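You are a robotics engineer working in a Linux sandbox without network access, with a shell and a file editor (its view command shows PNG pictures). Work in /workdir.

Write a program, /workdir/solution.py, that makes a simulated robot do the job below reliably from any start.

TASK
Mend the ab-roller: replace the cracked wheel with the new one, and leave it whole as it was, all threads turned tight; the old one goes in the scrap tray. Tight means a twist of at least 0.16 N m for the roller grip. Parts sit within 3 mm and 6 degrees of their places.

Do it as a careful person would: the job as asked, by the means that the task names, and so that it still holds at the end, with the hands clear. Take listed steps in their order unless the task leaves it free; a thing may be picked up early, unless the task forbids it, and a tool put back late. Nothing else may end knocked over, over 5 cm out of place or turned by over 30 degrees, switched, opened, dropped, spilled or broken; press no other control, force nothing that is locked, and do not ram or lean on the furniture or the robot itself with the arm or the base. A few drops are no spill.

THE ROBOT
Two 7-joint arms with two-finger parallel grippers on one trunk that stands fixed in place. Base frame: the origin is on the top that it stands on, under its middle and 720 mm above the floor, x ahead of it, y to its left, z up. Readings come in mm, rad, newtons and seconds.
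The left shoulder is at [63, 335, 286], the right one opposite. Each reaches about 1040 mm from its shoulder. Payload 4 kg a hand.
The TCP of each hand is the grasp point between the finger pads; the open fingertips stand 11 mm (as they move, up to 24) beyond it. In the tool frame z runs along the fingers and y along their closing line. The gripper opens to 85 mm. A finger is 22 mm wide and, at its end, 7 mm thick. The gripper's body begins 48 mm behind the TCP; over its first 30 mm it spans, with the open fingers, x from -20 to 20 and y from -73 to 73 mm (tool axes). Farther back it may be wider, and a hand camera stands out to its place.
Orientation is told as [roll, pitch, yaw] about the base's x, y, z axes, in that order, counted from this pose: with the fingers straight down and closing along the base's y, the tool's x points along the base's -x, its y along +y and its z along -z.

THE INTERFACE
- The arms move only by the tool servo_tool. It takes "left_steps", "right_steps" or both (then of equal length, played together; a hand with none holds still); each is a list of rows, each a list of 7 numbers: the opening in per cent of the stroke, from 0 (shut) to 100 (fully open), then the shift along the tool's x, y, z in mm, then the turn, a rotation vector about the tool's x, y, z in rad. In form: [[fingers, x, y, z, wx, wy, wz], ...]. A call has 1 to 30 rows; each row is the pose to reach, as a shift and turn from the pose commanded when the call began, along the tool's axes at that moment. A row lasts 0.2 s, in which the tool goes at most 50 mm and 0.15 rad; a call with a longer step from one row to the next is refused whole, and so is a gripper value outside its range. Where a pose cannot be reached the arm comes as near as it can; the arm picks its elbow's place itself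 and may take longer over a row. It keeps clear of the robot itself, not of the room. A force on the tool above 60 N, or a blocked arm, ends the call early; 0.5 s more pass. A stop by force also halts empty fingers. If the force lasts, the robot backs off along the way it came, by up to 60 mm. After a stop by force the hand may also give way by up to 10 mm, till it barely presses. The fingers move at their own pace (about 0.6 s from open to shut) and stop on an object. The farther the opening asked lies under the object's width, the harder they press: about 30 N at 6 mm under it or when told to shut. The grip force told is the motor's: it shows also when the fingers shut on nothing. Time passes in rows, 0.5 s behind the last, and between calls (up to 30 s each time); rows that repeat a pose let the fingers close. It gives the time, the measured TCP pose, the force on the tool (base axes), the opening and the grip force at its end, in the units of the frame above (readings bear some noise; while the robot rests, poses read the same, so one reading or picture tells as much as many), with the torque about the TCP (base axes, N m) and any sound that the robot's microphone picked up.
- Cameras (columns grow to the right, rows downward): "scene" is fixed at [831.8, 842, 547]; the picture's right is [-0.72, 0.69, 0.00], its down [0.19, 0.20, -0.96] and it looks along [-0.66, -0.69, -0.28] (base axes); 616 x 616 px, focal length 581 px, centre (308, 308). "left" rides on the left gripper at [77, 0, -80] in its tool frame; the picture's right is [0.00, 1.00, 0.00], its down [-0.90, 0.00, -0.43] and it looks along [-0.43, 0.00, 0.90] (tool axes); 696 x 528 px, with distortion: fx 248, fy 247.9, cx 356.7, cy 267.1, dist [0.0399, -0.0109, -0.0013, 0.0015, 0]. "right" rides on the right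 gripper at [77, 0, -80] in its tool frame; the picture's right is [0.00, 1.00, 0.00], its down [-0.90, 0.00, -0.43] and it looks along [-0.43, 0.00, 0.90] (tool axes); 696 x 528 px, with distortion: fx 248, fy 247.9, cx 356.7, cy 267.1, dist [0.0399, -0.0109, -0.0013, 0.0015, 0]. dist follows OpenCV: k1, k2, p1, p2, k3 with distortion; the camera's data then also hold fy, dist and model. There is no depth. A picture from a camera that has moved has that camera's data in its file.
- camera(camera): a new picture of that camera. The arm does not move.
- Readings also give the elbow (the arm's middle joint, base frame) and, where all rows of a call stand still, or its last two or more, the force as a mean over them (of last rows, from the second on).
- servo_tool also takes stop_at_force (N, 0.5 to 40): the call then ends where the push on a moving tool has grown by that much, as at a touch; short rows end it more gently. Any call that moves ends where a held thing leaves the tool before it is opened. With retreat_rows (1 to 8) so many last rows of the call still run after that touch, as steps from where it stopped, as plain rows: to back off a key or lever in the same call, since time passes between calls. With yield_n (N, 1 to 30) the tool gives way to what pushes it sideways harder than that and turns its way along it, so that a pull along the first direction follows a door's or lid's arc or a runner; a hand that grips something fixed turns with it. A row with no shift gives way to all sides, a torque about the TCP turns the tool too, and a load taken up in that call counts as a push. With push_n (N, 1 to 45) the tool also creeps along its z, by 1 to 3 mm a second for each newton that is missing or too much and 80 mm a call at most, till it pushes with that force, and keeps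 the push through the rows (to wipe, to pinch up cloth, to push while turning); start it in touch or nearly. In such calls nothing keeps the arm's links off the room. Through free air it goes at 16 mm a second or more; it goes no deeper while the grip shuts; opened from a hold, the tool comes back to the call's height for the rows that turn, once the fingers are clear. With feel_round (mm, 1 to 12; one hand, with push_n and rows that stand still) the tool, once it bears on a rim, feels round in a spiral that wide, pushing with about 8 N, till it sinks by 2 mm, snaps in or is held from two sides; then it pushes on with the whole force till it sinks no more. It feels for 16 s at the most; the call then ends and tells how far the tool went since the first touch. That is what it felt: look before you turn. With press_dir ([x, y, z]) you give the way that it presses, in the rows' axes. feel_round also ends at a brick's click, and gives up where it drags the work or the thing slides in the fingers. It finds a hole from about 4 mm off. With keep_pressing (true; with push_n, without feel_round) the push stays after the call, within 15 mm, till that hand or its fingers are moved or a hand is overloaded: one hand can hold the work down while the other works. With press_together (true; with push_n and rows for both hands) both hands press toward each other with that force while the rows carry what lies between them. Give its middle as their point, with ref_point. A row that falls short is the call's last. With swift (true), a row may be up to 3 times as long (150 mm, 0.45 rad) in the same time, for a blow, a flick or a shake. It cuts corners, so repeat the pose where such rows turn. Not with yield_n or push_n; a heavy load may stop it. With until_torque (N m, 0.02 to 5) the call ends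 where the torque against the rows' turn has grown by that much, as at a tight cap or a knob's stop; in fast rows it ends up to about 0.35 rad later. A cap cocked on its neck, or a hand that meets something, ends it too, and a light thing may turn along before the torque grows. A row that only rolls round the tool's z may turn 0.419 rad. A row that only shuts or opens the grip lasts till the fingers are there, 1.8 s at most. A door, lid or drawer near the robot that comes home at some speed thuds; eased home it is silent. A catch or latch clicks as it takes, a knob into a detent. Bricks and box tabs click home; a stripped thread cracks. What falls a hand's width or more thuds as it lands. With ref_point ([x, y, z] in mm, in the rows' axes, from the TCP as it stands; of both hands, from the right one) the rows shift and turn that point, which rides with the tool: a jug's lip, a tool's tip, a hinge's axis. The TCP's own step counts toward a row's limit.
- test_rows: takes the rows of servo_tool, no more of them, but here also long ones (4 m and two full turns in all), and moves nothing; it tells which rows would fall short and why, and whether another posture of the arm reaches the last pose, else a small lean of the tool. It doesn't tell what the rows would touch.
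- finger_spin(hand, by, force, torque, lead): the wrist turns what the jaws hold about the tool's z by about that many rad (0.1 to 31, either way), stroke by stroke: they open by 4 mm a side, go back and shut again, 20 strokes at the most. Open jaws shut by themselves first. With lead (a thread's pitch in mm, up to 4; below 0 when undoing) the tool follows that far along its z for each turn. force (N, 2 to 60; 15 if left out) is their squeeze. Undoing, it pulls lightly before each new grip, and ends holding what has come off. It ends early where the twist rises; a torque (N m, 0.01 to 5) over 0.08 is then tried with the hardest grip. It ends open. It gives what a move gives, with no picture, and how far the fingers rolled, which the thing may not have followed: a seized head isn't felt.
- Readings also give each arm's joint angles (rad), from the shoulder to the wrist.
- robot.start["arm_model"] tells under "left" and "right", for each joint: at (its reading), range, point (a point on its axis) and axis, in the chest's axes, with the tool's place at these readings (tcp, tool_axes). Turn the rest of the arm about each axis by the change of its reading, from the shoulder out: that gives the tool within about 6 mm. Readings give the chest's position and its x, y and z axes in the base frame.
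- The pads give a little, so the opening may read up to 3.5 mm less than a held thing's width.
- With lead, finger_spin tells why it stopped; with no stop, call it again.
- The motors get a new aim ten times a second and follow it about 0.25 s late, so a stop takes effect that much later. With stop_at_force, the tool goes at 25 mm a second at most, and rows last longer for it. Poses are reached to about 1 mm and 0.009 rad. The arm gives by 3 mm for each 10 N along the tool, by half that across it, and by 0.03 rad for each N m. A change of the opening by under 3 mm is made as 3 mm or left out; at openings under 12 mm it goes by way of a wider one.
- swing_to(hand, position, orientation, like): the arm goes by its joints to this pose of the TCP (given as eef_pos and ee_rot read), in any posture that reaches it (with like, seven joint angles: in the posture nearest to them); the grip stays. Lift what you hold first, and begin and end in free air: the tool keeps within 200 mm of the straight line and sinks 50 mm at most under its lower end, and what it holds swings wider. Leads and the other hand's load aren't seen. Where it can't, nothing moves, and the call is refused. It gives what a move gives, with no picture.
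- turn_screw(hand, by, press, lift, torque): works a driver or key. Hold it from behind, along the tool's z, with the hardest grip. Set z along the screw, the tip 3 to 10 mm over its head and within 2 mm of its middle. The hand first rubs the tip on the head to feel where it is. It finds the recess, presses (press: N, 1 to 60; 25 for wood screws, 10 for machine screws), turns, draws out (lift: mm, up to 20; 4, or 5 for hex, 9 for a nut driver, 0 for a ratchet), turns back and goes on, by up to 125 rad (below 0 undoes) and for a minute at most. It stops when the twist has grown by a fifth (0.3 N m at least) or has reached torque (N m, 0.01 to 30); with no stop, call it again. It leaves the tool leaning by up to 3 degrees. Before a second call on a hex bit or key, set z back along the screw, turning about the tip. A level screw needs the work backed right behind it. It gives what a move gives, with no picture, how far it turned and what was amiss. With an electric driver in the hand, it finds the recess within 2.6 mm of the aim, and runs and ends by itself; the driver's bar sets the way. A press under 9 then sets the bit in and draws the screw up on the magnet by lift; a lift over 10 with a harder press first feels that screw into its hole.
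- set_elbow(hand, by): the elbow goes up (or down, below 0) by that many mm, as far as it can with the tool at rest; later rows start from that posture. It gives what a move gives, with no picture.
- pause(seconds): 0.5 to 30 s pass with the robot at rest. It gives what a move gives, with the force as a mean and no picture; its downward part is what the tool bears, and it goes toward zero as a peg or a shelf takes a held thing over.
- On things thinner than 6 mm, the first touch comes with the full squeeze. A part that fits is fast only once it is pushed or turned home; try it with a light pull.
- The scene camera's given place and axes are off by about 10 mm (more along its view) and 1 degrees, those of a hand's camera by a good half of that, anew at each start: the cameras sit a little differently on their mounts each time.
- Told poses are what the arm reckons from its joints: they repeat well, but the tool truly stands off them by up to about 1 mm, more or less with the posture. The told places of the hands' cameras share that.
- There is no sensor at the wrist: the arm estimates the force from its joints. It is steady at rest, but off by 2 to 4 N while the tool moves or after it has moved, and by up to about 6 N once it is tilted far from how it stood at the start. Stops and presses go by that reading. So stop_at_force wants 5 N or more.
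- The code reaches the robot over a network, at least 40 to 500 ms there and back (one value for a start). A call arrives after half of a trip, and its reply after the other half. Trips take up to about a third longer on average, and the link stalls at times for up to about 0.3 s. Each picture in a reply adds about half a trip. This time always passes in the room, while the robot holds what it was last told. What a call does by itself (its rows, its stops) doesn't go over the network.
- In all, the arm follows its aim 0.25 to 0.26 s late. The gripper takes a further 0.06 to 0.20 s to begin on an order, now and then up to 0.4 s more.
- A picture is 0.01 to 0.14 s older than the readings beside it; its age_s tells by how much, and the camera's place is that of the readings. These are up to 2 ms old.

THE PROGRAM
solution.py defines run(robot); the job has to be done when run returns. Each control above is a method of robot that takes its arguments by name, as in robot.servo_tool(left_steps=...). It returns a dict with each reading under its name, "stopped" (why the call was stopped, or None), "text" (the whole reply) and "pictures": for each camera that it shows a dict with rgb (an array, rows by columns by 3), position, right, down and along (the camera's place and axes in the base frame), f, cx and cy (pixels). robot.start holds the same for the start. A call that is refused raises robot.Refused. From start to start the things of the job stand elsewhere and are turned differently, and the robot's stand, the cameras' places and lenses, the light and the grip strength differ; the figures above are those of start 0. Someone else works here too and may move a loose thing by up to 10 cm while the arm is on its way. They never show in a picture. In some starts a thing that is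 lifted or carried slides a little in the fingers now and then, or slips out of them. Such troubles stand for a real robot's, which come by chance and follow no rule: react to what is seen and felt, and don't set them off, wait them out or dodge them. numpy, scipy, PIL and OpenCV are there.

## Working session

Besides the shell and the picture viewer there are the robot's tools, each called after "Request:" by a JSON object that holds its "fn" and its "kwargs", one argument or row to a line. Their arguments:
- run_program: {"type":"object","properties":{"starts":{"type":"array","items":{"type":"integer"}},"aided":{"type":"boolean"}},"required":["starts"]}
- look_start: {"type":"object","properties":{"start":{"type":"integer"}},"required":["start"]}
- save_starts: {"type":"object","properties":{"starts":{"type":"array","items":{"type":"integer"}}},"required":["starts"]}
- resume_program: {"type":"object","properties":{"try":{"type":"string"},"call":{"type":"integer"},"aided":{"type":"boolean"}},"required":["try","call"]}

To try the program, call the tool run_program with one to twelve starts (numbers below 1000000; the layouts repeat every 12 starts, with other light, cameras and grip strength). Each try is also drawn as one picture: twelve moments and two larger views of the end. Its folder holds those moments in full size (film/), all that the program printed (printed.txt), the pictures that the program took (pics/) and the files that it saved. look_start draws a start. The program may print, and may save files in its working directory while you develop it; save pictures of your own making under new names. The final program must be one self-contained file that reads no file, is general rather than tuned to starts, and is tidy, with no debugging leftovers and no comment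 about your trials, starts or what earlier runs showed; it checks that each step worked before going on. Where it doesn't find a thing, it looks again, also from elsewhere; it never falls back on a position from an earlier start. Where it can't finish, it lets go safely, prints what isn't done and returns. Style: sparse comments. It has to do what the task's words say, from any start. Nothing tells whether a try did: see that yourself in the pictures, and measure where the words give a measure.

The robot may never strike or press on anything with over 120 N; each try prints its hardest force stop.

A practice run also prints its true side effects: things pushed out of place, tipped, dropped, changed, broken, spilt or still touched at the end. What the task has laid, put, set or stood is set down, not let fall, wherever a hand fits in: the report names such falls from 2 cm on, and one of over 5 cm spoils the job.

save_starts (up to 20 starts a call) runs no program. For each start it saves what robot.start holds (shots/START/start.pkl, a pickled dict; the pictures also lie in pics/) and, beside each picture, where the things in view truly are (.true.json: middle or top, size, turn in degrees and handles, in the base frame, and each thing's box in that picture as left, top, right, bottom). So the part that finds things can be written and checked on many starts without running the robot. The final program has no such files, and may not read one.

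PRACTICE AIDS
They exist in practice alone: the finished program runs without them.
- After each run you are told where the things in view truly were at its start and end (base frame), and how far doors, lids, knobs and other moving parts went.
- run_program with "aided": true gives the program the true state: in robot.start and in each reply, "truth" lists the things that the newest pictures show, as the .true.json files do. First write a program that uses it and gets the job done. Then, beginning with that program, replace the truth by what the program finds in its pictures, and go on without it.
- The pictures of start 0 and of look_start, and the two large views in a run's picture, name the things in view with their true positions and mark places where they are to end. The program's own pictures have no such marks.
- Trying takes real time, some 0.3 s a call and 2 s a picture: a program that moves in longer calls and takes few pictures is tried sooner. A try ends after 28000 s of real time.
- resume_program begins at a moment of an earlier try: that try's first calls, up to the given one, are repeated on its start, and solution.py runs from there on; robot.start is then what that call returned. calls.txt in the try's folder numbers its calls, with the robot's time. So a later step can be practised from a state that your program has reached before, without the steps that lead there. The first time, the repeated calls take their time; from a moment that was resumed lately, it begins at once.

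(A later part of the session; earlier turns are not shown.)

Request:
{"fn": "run_program", "kwargs": {
  "starts": [1200,2401,3602,4803,6004,7205,8406,9607,10808,12009,13210,14411],
  "aided": false
}}

```text
start 1200: the program ran to its end; ended at 568 s after 283 calls; force stops 0; side effects: none; picture: runs/030_start1200/film.png
truly, at the start (base frame, mm): wheel middle [231.0, -156.0, 18.0], turned 144.0 degrees; wheel middle [151.0, -20.0, 166.0], turned 90.0 degrees; white spacer middle [150.0, -20.0, 190.0], turned 90.0 degrees; roller grip middle [151.0, -20.0, 246.0], turned 90.0 degrees; cracked wheel middle [151.0, -20.0, 130.0], turned 90.0 degrees; scrap top [241.0, 230.0, 4.0], turned 90.0 degrees
truly, at the end (base frame, mm): wheel middle [151.0, -20.0, 130.0], turned 140.0 degrees; wheel middle [151.0, -20.0, 166.0], turned 94.0 degrees; white spacer middle [150.0, -20.0, 190.0], turned 90.0 degrees; roller grip middle [151.0, -20.0, 246.0], turned -72.0 degrees; cracked wheel middle [241.0, 231.0, 22.0], turned 141.0 degrees; scrap top [241.0, 230.0, 4.0], turned 90.0 degrees; scrap tray middle [241.0, 230.0, 18.0], turned 90.0 degrees; red wound rope middle [249.0, -505.0, 16.0], turned 93.0 degrees
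truly, parts that move: yellow prize box left front ear turns from 90 (shut) to 0 (open) degrees: -0 at the start, -0 to -0 on the way, -0 at the end; yellow prize box left inner wall turns from 90 (shut) to 0 (open) degrees: 0 at the start, 0 to 0 on the way, 0 at the end
The grip bears a twist of 0.50 N m.
Done: the roller has its new wheel, its grip is tight, and the old wheel lies in the tray.

start 2401: the program ran to its end; ended at 534 s after 301 calls; force stops 0; side effects: none; picture: runs/030_start2401/film.png
truly, at the start (base frame, mm): wheel middle [147.0, -744.0, 18.0], turned -137.0 degrees; wheel middle [150.0, -520.0, 166.0], turned 90.0 degrees; white spacer middle [150.0, -520.0, 190.0], turned 90.0 degrees; roller grip middle [150.0, -520.0, 246.0], turned 90.0 degrees; cracked wheel middle [150.0, -520.0, 130.0], turned 90.0 degrees; scrap top [240.0, -270.0, 4.0], turned 90.0 degrees
truly, at the end (base frame, mm): wheel middle [150.0, -520.0, 130.0], turned -124.0 degrees; wheel middle [150.0, -521.0, 166.0], turned 89.0 degrees; white spacer middle [150.0, -520.0, 190.0], turned 60.0 degrees; roller grip middle [150.0, -520.0, 246.0], turned -110.0 degrees; cracked wheel middle [242.0, -270.0, 22.0], turned 173.0 degrees; scrap top [240.0, -270.0, 4.0], turned 90.0 degrees; scrap tray middle [240.0, -270.0, 18.0], turned 90.0 degrees
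truly, parts that move: yellow prize box left inner wall turns from 90 (shut) to 0 (open) degrees: 0 at the start, 0 to 0 on the way, 0 at the end
The grip bears a twist of 0.37 N m.
Done: the roller has its new wheel, its grip is tight, and the old wheel lies in the tray.

start 3602: the program ran to its end; ended at 533 s after 291 calls; force stops 0; side effects: none; picture: runs/030_start3602/film.png
truly, at the start (base frame, mm): wheel middle [77.0, -733.0, 18.0], turned -8.0 degrees; wheel middle [150.0, -520.0, 166.0], turned 90.0 degrees; white spacer middle [150.0, -520.0, 190.0], turned 90.0 degrees; roller grip middle [150.0, -520.0, 246.0], turned 90.0 degrees; cracked wheel middle [150.0, -520.0, 130.0], turned 90.0 degrees; scrap top [240.0, -270.0, 4.0], turned 90.0 degrees
truly, at the end (base frame, mm): wheel middle [150.0, -520.0, 130.0], turned -46.0 degrees; wheel middle [150.0, -520.0, 166.0], turned 90.0 degrees; white spacer middle [151.0, -520.0, 190.0], turned 92.0 degrees; roller grip middle [150.0, -520.0, 246.0], turned -111.0 degrees; cracked wheel middle [243.0, -271.0, 22.0], turned 172.0 degrees; scrap top [240.0, -270.0, 4.0], turned 90.0 degrees; scrap tray middle [240.0, -270.0, 18.0], turned 90.0 degrees
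truly, parts that move: yellow prize box left inner wall turns from 90 (shut) to 0 (open) degrees: 0 at the start, 0 to 0 on the way, 0 at the end
The grip bears a twist of 0.75 N m.
Done: the roller has its new wheel, its grip is tight, and the old wheel lies in the tray.

start 4803: the program ran to its end; ended at 545 s after 290 calls; force stops 0; side effects: none; picture: runs/030_start4803/film.png
truly, at the start (base frame, mm): wheel middle [119.0, -779.0, 18.0], turned 104.0 degrees; wheel middle [150.0, -520.0, 166.0], turned 90.0 degrees; white spacer middle [150.0, -520.0, 190.0], turned 90.0 degrees; roller grip middle [150.0, -520.0, 246.0], turned 90.0 degrees; cracked wheel middle [150.0, -520.0, 130.0], turned 90.0 degrees; scrap top [240.0, -270.0, 4.0], turned 90.0 degrees
truly, at the end (base frame, mm): wheel middle [151.0, -521.0, 130.0], turned 122.0 degrees; wheel middle [150.0, -520.0, 166.0], turned 90.0 degrees; white spacer middle [150.0, -519.0, 190.0], turned 89.0 degrees; roller grip middle [150.0, -520.0, 246.0], turned -112.0 degrees; cracked wheel middle [242.0, -270.0, 22.0], turned 172.0 degrees; scrap top [240.0, -270.0, 4.0], turned 90.0 degrees; scrap tray middle [240.0, -270.0, 18.0], turned 90.0 degrees
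truly, parts that move: yellow prize box left inner wall turns from 90 (shut) to 0 (open) degrees: 0 at the start, 0 to 0 on the way, 0 at the end
The grip bears a twist of 0.53 N m.
Done: the roller has its new wheel, its grip is tight, and the old wheel lies in the tray.

start 6004: the program ran to its end; ended at 592 s after 298 calls; force stops 0; side effects: none; picture: runs/030_start6004/film.png
truly, at the start (base frame, mm): wheel middle [310.0, -249.0, 18.0], turned 149.0 degrees; wheel middle [150.0, -20.0, 166.0], turned 90.0 degrees; white spacer middle [150.0, -20.0, 190.0], turned 90.0 degrees; roller grip middle [150.0, -20.0, 246.0], turned 90.0 degrees; cracked wheel middle [150.0, -20.0, 130.0], turned 90.0 degrees; scrap top [241.0, 230.0, 4.0], turned 90.0 degrees
truly, at the end (base frame, mm): wheel middle [150.0, -19.0, 130.0], turned 140.0 degrees; wheel middle [151.0, -20.0, 166.0], turned 90.0 degrees; white spacer middle [150.0, -19.0, 190.0], turned 91.0 degrees; roller grip middle [150.0, -20.0, 246.0], turned -108.0 degrees; cracked wheel middle [241.0, 230.0, 22.0], turned 136.0 degrees; scrap top [241.0, 230.0, 4.0], turned 90.0 degrees; scrap tray middle [241.0, 230.0, 18.0], turned 90.0 degrees; red wound rope middle [248.0, -505.0, 16.0], turned 93.0 degrees
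truly, parts that move: yellow prize box left inner wall turns from 90 (shut) to 0 (open) degrees: 0 at the start, 0 to 0 on the way, 0 at the end; yellow prize box left wall top turns from 90 (shut) to 0 (open) degrees: 0 at the start, 0 to 0 on the way, 0 at the end; yellow prize box left outer wall turns from 90 (shut) to 0 (open) degrees: -0 at the start, -0 to -0 on the way, -0 at the end; yellow prize box left back ear turns from 90 (shut) to 0 (open) degrees: 0 at the start, 0 to 0 on the way, 0 at the end; yellow prize box left lid wing turns from 90 (shut) to 0 (open) degrees: 0 at the start, 0 to 0 on the way, 0 at the end
The grip bears a twist of 0.47 N m.
Done: the roller has its new wheel, its grip is tight, and the old wheel lies in the tray.

start 7205: the program ran to its end; ended at 562 s after 294 calls; force stops 0; side effects: none; picture: runs/030_start7205/film.png
truly, at the start (base frame, mm): wheel middle [173.0, -729.0, 18.0], turned -115.0 degrees; wheel middle [151.0, -520.0, 166.0], turned 90.0 degrees; white spacer middle [150.0, -520.0, 190.0], turned 90.0 degrees; roller grip middle [151.0, -520.0, 246.0], turned 90.0 degrees; cracked wheel middle [151.0, -520.0, 130.0], turned 90.0 degrees; scrap top [241.0, -270.0, 4.0], turned 90.0 degrees
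truly, at the end (base frame, mm): wheel middle [150.0, -520.0, 130.0], turned -100.0 degrees; wheel middle [151.0, -520.0, 166.0], turned 84.0 degrees; white spacer middle [150.0, -519.0, 190.0], turned 90.0 degrees; roller grip middle [151.0, -520.0, 246.0], turned -110.0 degrees; cracked wheel middle [242.0, -270.0, 22.0], turned 172.0 degrees; scrap top [240.0, -270.0, 4.0], turned 90.0 degrees; scrap tray middle [240.0, -270.0, 18.0], turned 90.0 degrees
truly, parts that move: yellow prize box left inner wall turns from 90 (shut) to 0 (open) degrees: 0 at the start, 0 to 0 on the way, 0 at the end
The grip bears a twist of 0.53 N m.
Done: the roller has its new wheel, its grip is tight, and the old wheel lies in the tray.

start 8406: the program ran to its end; ended at 539 s after 298 calls; force stops 0; side effects: none; picture: runs/030_start8406/film.png
truly, at the start (base frame, mm): wheel middle [273.0, -584.0, 18.0], turned -84.0 degrees; wheel middle [151.0, -520.0, 166.0], turned 90.0 degrees; white spacer middle [150.0, -520.0, 190.0], turned 90.0 degrees; roller grip middle [151.0, -520.0, 246.0], turned 90.0 degrees; cracked wheel middle [151.0, -520.0, 130.0], turned 90.0 degrees; scrap top [241.0, -270.0, 4.0], turned 90.0 degrees
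truly, at the end (base frame, mm): wheel middle [150.0, -520.0, 130.0], turned -99.0 degrees; wheel middle [151.0, -521.0, 166.0], turned 89.0 degrees; white spacer middle [151.0, -519.0, 190.0], turned 90.0 degrees; roller grip middle [151.0, -520.0, 246.0], turned -108.0 degrees; cracked wheel middle [242.0, -269.0, 22.0], turned 173.0 degrees; scrap top [241.0, -270.0, 4.0], turned 90.0 degrees; scrap tray middle [241.0, -270.0, 18.0], turned 90.0 degrees
truly, parts that move: yellow prize box left inner wall turns from 90 (shut) to 0 (open) degrees: 0 at the start, 0 to 0 on the way, 0 at the end
The grip bears a twist of 0.44 N m.
Done: the roller has its new wheel, its grip is tight, and the old wheel lies in the tray.

start 9607: the program ran to its end; ended at 533 s after 288 calls; force stops 0; side effects: none; picture: runs/030_start9607/film.png
truly, at the start (base frame, mm): wheel middle [140.0, -767.0, 18.0], turned -164.0 degrees; wheel middle [151.0, -520.0, 166.0], turned 90.0 degrees; white spacer middle [150.0, -520.0, 190.0], turned 90.0 degrees; roller grip middle [151.0, -520.0, 246.0], turned 90.0 degrees; cracked wheel middle [151.0, -520.0, 130.0], turned 90.0 degrees; scrap top [241.0, -270.0, 4.0], turned 90.0 degrees
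truly, at the end (base frame, mm): wheel middle [151.0, -520.0, 130.0], turned -149.0 degrees; wheel middle [150.0, -521.0, 166.0], turned 89.0 degrees; white spacer middle [151.0, -521.0, 190.0], turned 118.0 degrees; roller grip middle [151.0, -520.0, 246.0], turned -111.0 degrees; cracked wheel middle [241.0, -269.0, 22.0], turned 172.0 degrees; scrap top [241.0, -270.0, 4.0], turned 90.0 degrees; scrap tray middle [241.0, -270.0, 18.0], turned 90.0 degrees
truly, parts that move: yellow prize box left inner wall turns from 90 (shut) to 0 (open) degrees: 0 at the start, 0 to 0 on the way, 0 at the end
The grip bears a twist of 0.44 N m.
Done: the roller has its new wheel, its grip is tight, and the old wheel lies in the tray.

start 10808: the program ran to its end; ended at 803 s after 430 calls; force stops 0; side effects: none; picture: runs/030_start10808/film.png
truly, at the start (base frame, mm): wheel middle [158.0, -731.0, 18.0], turned 58.0 degrees; wheel middle [150.0, -520.0, 166.0], turned 90.0 degrees; white spacer middle [150.0, -520.0, 190.0], turned 90.0 degrees; roller grip middle [150.0, -520.0, 246.0], turned 90.0 degrees; cracked wheel middle [150.0, -520.0, 130.0], turned 90.0 degrees; scrap top [240.0, -270.0, 4.0], turned 90.0 degrees
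truly, at the end (base frame, mm): wheel middle [150.0, -519.0, 130.0], turned 74.0 degrees; wheel middle [151.0, -520.0, 166.0], turned 82.0 degrees; white spacer middle [150.0, -520.0, 190.0], turned 72.0 degrees; roller grip middle [150.0, -520.0, 246.0], turned 49.0 degrees; cracked wheel middle [242.0, -269.0, 22.0], turned 173.0 degrees; scrap top [240.0, -270.0, 4.0], turned 90.0 degrees; scrap tray middle [240.0, -270.0, 18.0], turned 90.0 degrees
truly, parts that move: yellow prize box left inner wall turns from 90 (shut) to 0 (open) degrees: 0 at the start, 0 to 0 on the way, 0 at the end; yellow prize box front wall turns from 90 (shut) to 0 (open) degrees: 0 at the start, 0 to 0 on the way, 0 at the end; yellow prize box right front ear turns from 90 (shut) to 0 (open) degrees: -0 at the start, -0 to -0 on the way, -0 at the end
Trouble: the right hand did not arrive (stopped in row 13 (right hand): the held thing left the tool)
Trouble: the upper wheel slipped from the fingers
Trouble: the right hand did not arrive (stopped in row 10 (right hand): the held thing left the tool)
The grip bears a twist of 0.46 N m.
Done: the roller has its new wheel, its grip is tight, and the old wheel lies in the tray.

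start 12009: the program ran to its end; ended at 572 s after 312 calls; force stops 0; side effects: none; picture: runs/030_start12009/film.png
truly, at the start (base frame, mm): wheel middle [149.0, -167.0, 18.0], turned -114.0 degrees; wheel middle [150.0, -20.0, 166.0], turned 90.0 degrees; white spacer middle [150.0, -20.0, 190.0], turned 90.0 degrees; roller grip middle [150.0, -20.0, 246.0], turned 90.0 degrees; cracked wheel middle [150.0, -20.0, 130.0], turned 90.0 degrees; scrap top [241.0, 230.0, 4.0], turned 90.0 degrees
truly, at the end (base frame, mm): wheel middle [151.0, -20.0, 130.0], turned -110.0 degrees; wheel middle [150.0, -20.0, 166.0], turned 93.0 degrees; white spacer middle [150.0, -19.0, 190.0], turned 20.0 degrees; roller grip middle [150.0, -20.0, 246.0], turned -111.0 degrees; cracked wheel middle [241.0, 232.0, 22.0], turned 140.0 degrees; scrap top [240.0, 232.0, 4.0], turned 91.0 degrees; scrap tray middle [240.0, 232.0, 18.0], turned 91.0 degrees; red wound rope middle [248.0, -505.0, 16.0], turned 93.0 degrees
truly, parts that move: yellow prize box left inner wall turns from 90 (shut) to 0 (open) degrees: 0 at the start, 0 to 0 on the way, 0 at the end
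Trouble: the left hand did not arrive (stopped in row 7 (left hand): the held thing left the tool)
The grip bears a twist of 0.52 N m.
Done: the roller has its new wheel, its grip is tight, and the old wheel lies in the tray.

start 13210: the program ran to its end; ended at 566 s after 297 calls; force stops 0; side effects: none; picture: runs/030_start13210/film.png
truly, at the start (base frame, mm): wheel middle [109.0, -746.0, 18.0], turned -128.0 degrees; wheel middle [150.0, -520.0, 166.0], turned 90.0 degrees; white spacer middle [150.0, -520.0, 190.0], turned 90.0 degrees; roller grip middle [150.0, -520.0, 246.0], turned 90.0 degrees; cracked wheel middle [150.0, -520.0, 130.0], turned 90.0 degrees; scrap top [240.0, -270.0, 4.0], turned 90.0 degrees
truly, at the end (base frame, mm): wheel middle [150.0, -520.0, 130.0], turned -109.0 degrees; wheel middle [150.0, -520.0, 166.0], turned 40.0 degrees; white spacer middle [150.0, -519.0, 190.0], turned 90.0 degrees; roller grip middle [150.0, -520.0, 246.0], turned -109.0 degrees; cracked wheel middle [241.0, -269.0, 22.0], turned 173.0 degrees; scrap top [240.0, -270.0, 4.0], turned 90.0 degrees; scrap tray middle [240.0, -270.0, 18.0], turned 90.0 degrees
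truly, parts that move: yellow prize box left inner wall turns from 90 (shut) to 0 (open) degrees: 0 at the start, 0 to 0 on the way, 0 at the end
The grip bears a twist of 0.33 N m.
Done: the roller has its new wheel, its grip is tight, and the old wheel lies in the tray.

start 14411: the program ran to its end; ended at 775 s after 394 calls; force stops 0; side effects: none; picture: runs/030_start14411/film.png
truly, at the start (base frame, mm): wheel middle [195.0, -798.0, 18.0], turned -152.0 degrees; wheel middle [200.0, -570.0, 166.0], turned 90.0 degrees; white spacer middle [200.0, -570.0, 190.0], turned 90.0 degrees; roller grip middle [200.0, -570.0, 246.0], turned 90.0 degrees; cracked wheel middle [200.0, -570.0, 130.0], turned 90.0 degrees; scrap top [290.0, -320.0, 4.0], turned 90.0 degrees
truly, at the end (base frame, mm): wheel middle [201.0, -569.0, 130.0], turned -131.0 degrees; wheel middle [200.0, -570.0, 166.0], turned 85.0 degrees; white spacer middle [200.0, -570.0, 190.0], turned 85.0 degrees; roller grip middle [200.0, -570.0, 246.0], turned 1.0 degrees; cracked wheel middle [292.0, -321.0, 22.0], turned 151.0 degrees; scrap top [290.0, -320.0, 4.0], turned 90.0 degrees; scrap tray middle [290.0, -320.0, 18.0], turned 90.0 degrees; yellow prize box right front ear middle [380.0, 454.0, 2.0], turned to -0.0 degrees (shut 90.0, open 0.0)
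truly, parts that move: yellow prize box left inner wall turns from 90 (shut) to 0 (open) degrees: 0 at the start, 0 to 0 on the way, 0 at the end; yellow prize box left wall top turns from 90 (shut) to 0 (open) degrees: 0 at the start, 0 to 0 on the way, 0 at the end; yellow prize box front wall turns from 90 (shut) to 0 (open) degrees: 0 at the start, 0 to 0 on the way, 0 at the end; yellow prize box right front ear turns from 90 (shut) to 0 (open) degrees: -0 at the start, -0 to -0 on the way, -0 at the end; yellow prize box right outer wall turns from 90 (shut) to 0 (open) degrees: -0 at the start, -0 to -0 on the way, -0 at the end
Trouble: the right hand did not arrive (stopped in row 13 (right hand): the held thing left the tool)
Trouble: the upper wheel slipped from the fingers
Trouble: the grip slipped from the fingers
The grip bears a twist of 0.54 N m.
Done: the roller has its new wheel, its grip is tight, and the old wheel lies in the tray.
```

View /workdir/runs/030_start10808/film.png

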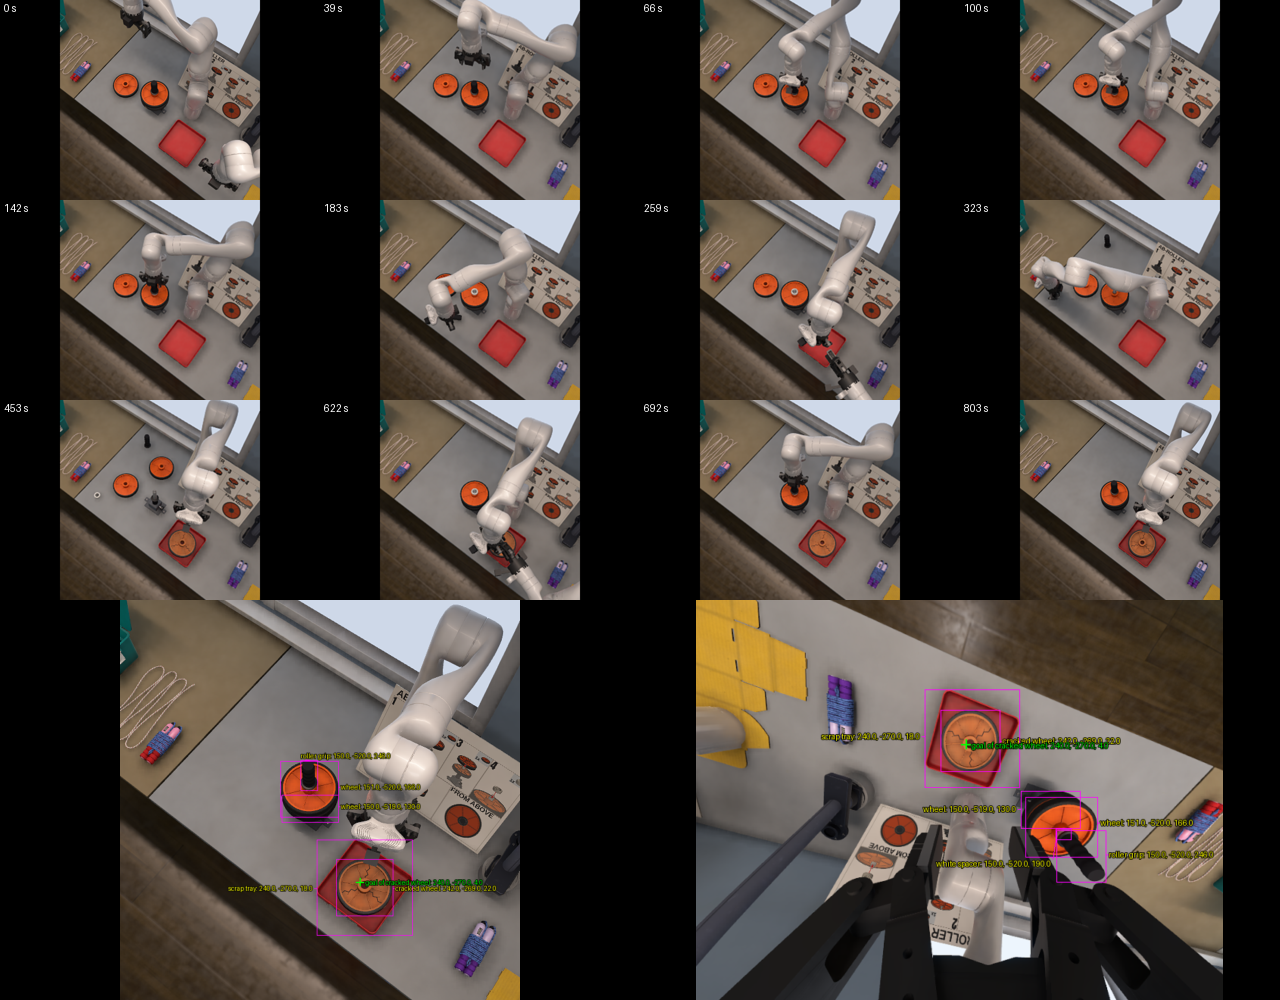

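View /workdir/runs/030_start14411/film.png

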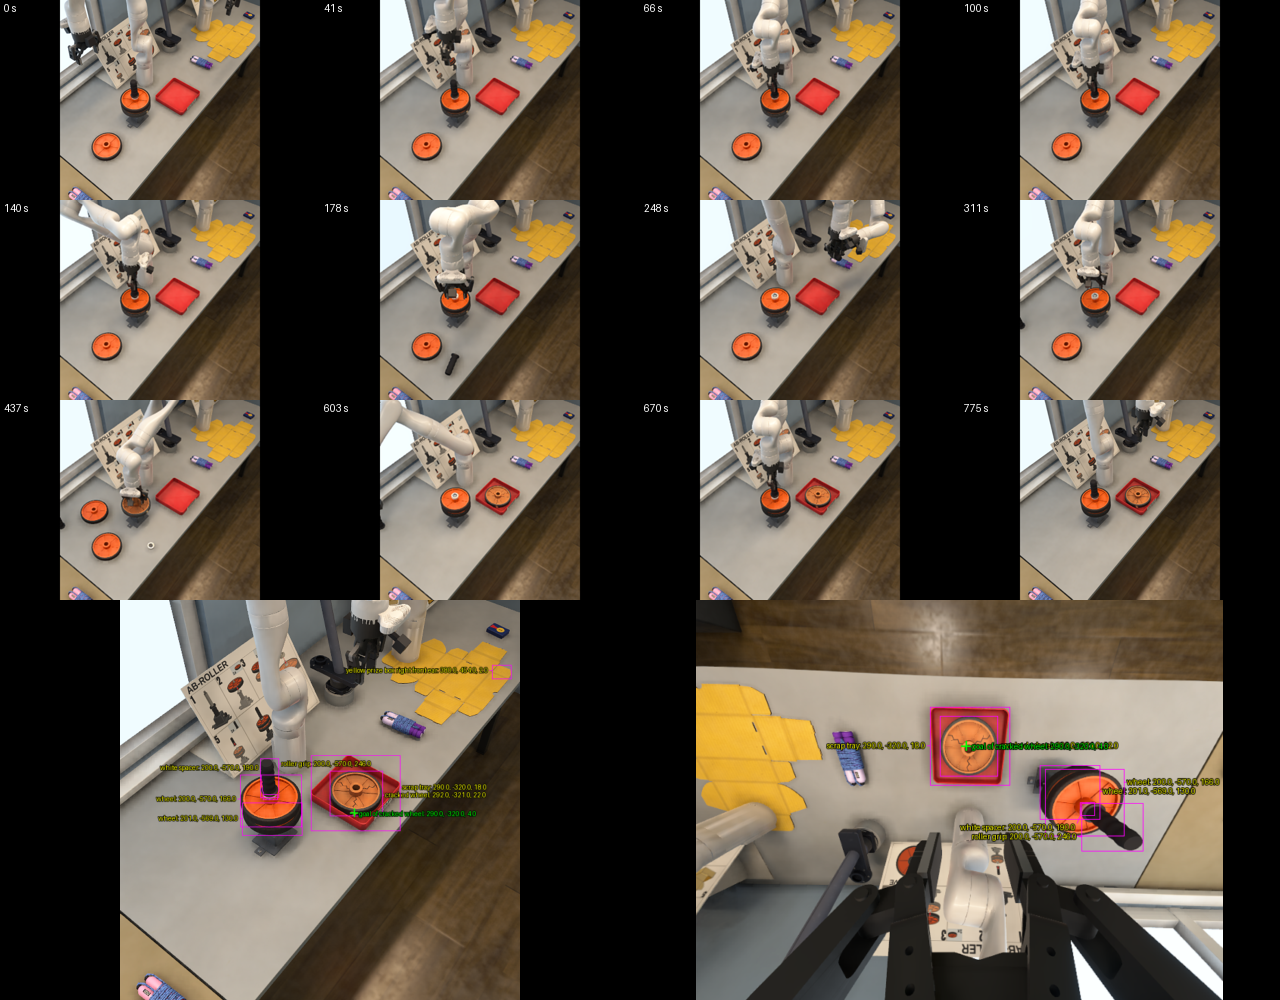

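```bash
cd /workdir && md5sum solution.py runs/029_start48/solution.py runs/030_start14411/solution.py && grep -h "twist" runs/029_*/printed.txt runs/030_*/printed.txt | awk '{print $7}' | sort -n | tr '\n' ' '; echo; grep -c Trouble runs/029_*/printed.txt runs/030_*/printed.txt | grep -v ':0'; grep -n '#' solution.py
```

```text
2a7dd54bc56e4a60c0e6d9f914694bc7  solution.py
2a7dd54bc56e4a60c0e6d9f914694bc7  runs/029_start48/solution.py
2a7dd54bc56e4a60c0e6d9f914694bc7  runs/030_start14411/solution.py
0.29 0.30 0.33 0.34 0.36 0.36 0.37 0.39 0.40 0.44 0.44 0.46 0.47 0.48 0.50 0.52 0.53 0.53 0.53 0.54 0.57 0.66 0.74 0.75 
runs/029_start50/printed.txt:2
runs/029_start53/printed.txt:2
runs/029_start56/printed.txt:1
runs/030_start10808/printed.txt:3
runs/030_start12009/printed.txt:1
runs/030_start14411/printed.txt:3
74:# ---------------------------------------------------------------- parts
103:# ---------------------------------------------------------------- seeing
390:# ---------------------------------------------------------------- moving
581:# ---------------------------------------------------------------- the job
681:    # ------------------------------------------------------------ finding things
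819:    # ------------------------------------------------------------ planning
922:    # ------------------------------------------------------------ handling
1156:    # ------------------------------------------------------------ the thread
1221:                arm.fingers(arm.width - 6)  # the pads then slip before the thread is overloaded
1232:    # ------------------------------------------------------------ the steps
1255:                    self.mount(part)  # back on the axle it can't hide the tray
```

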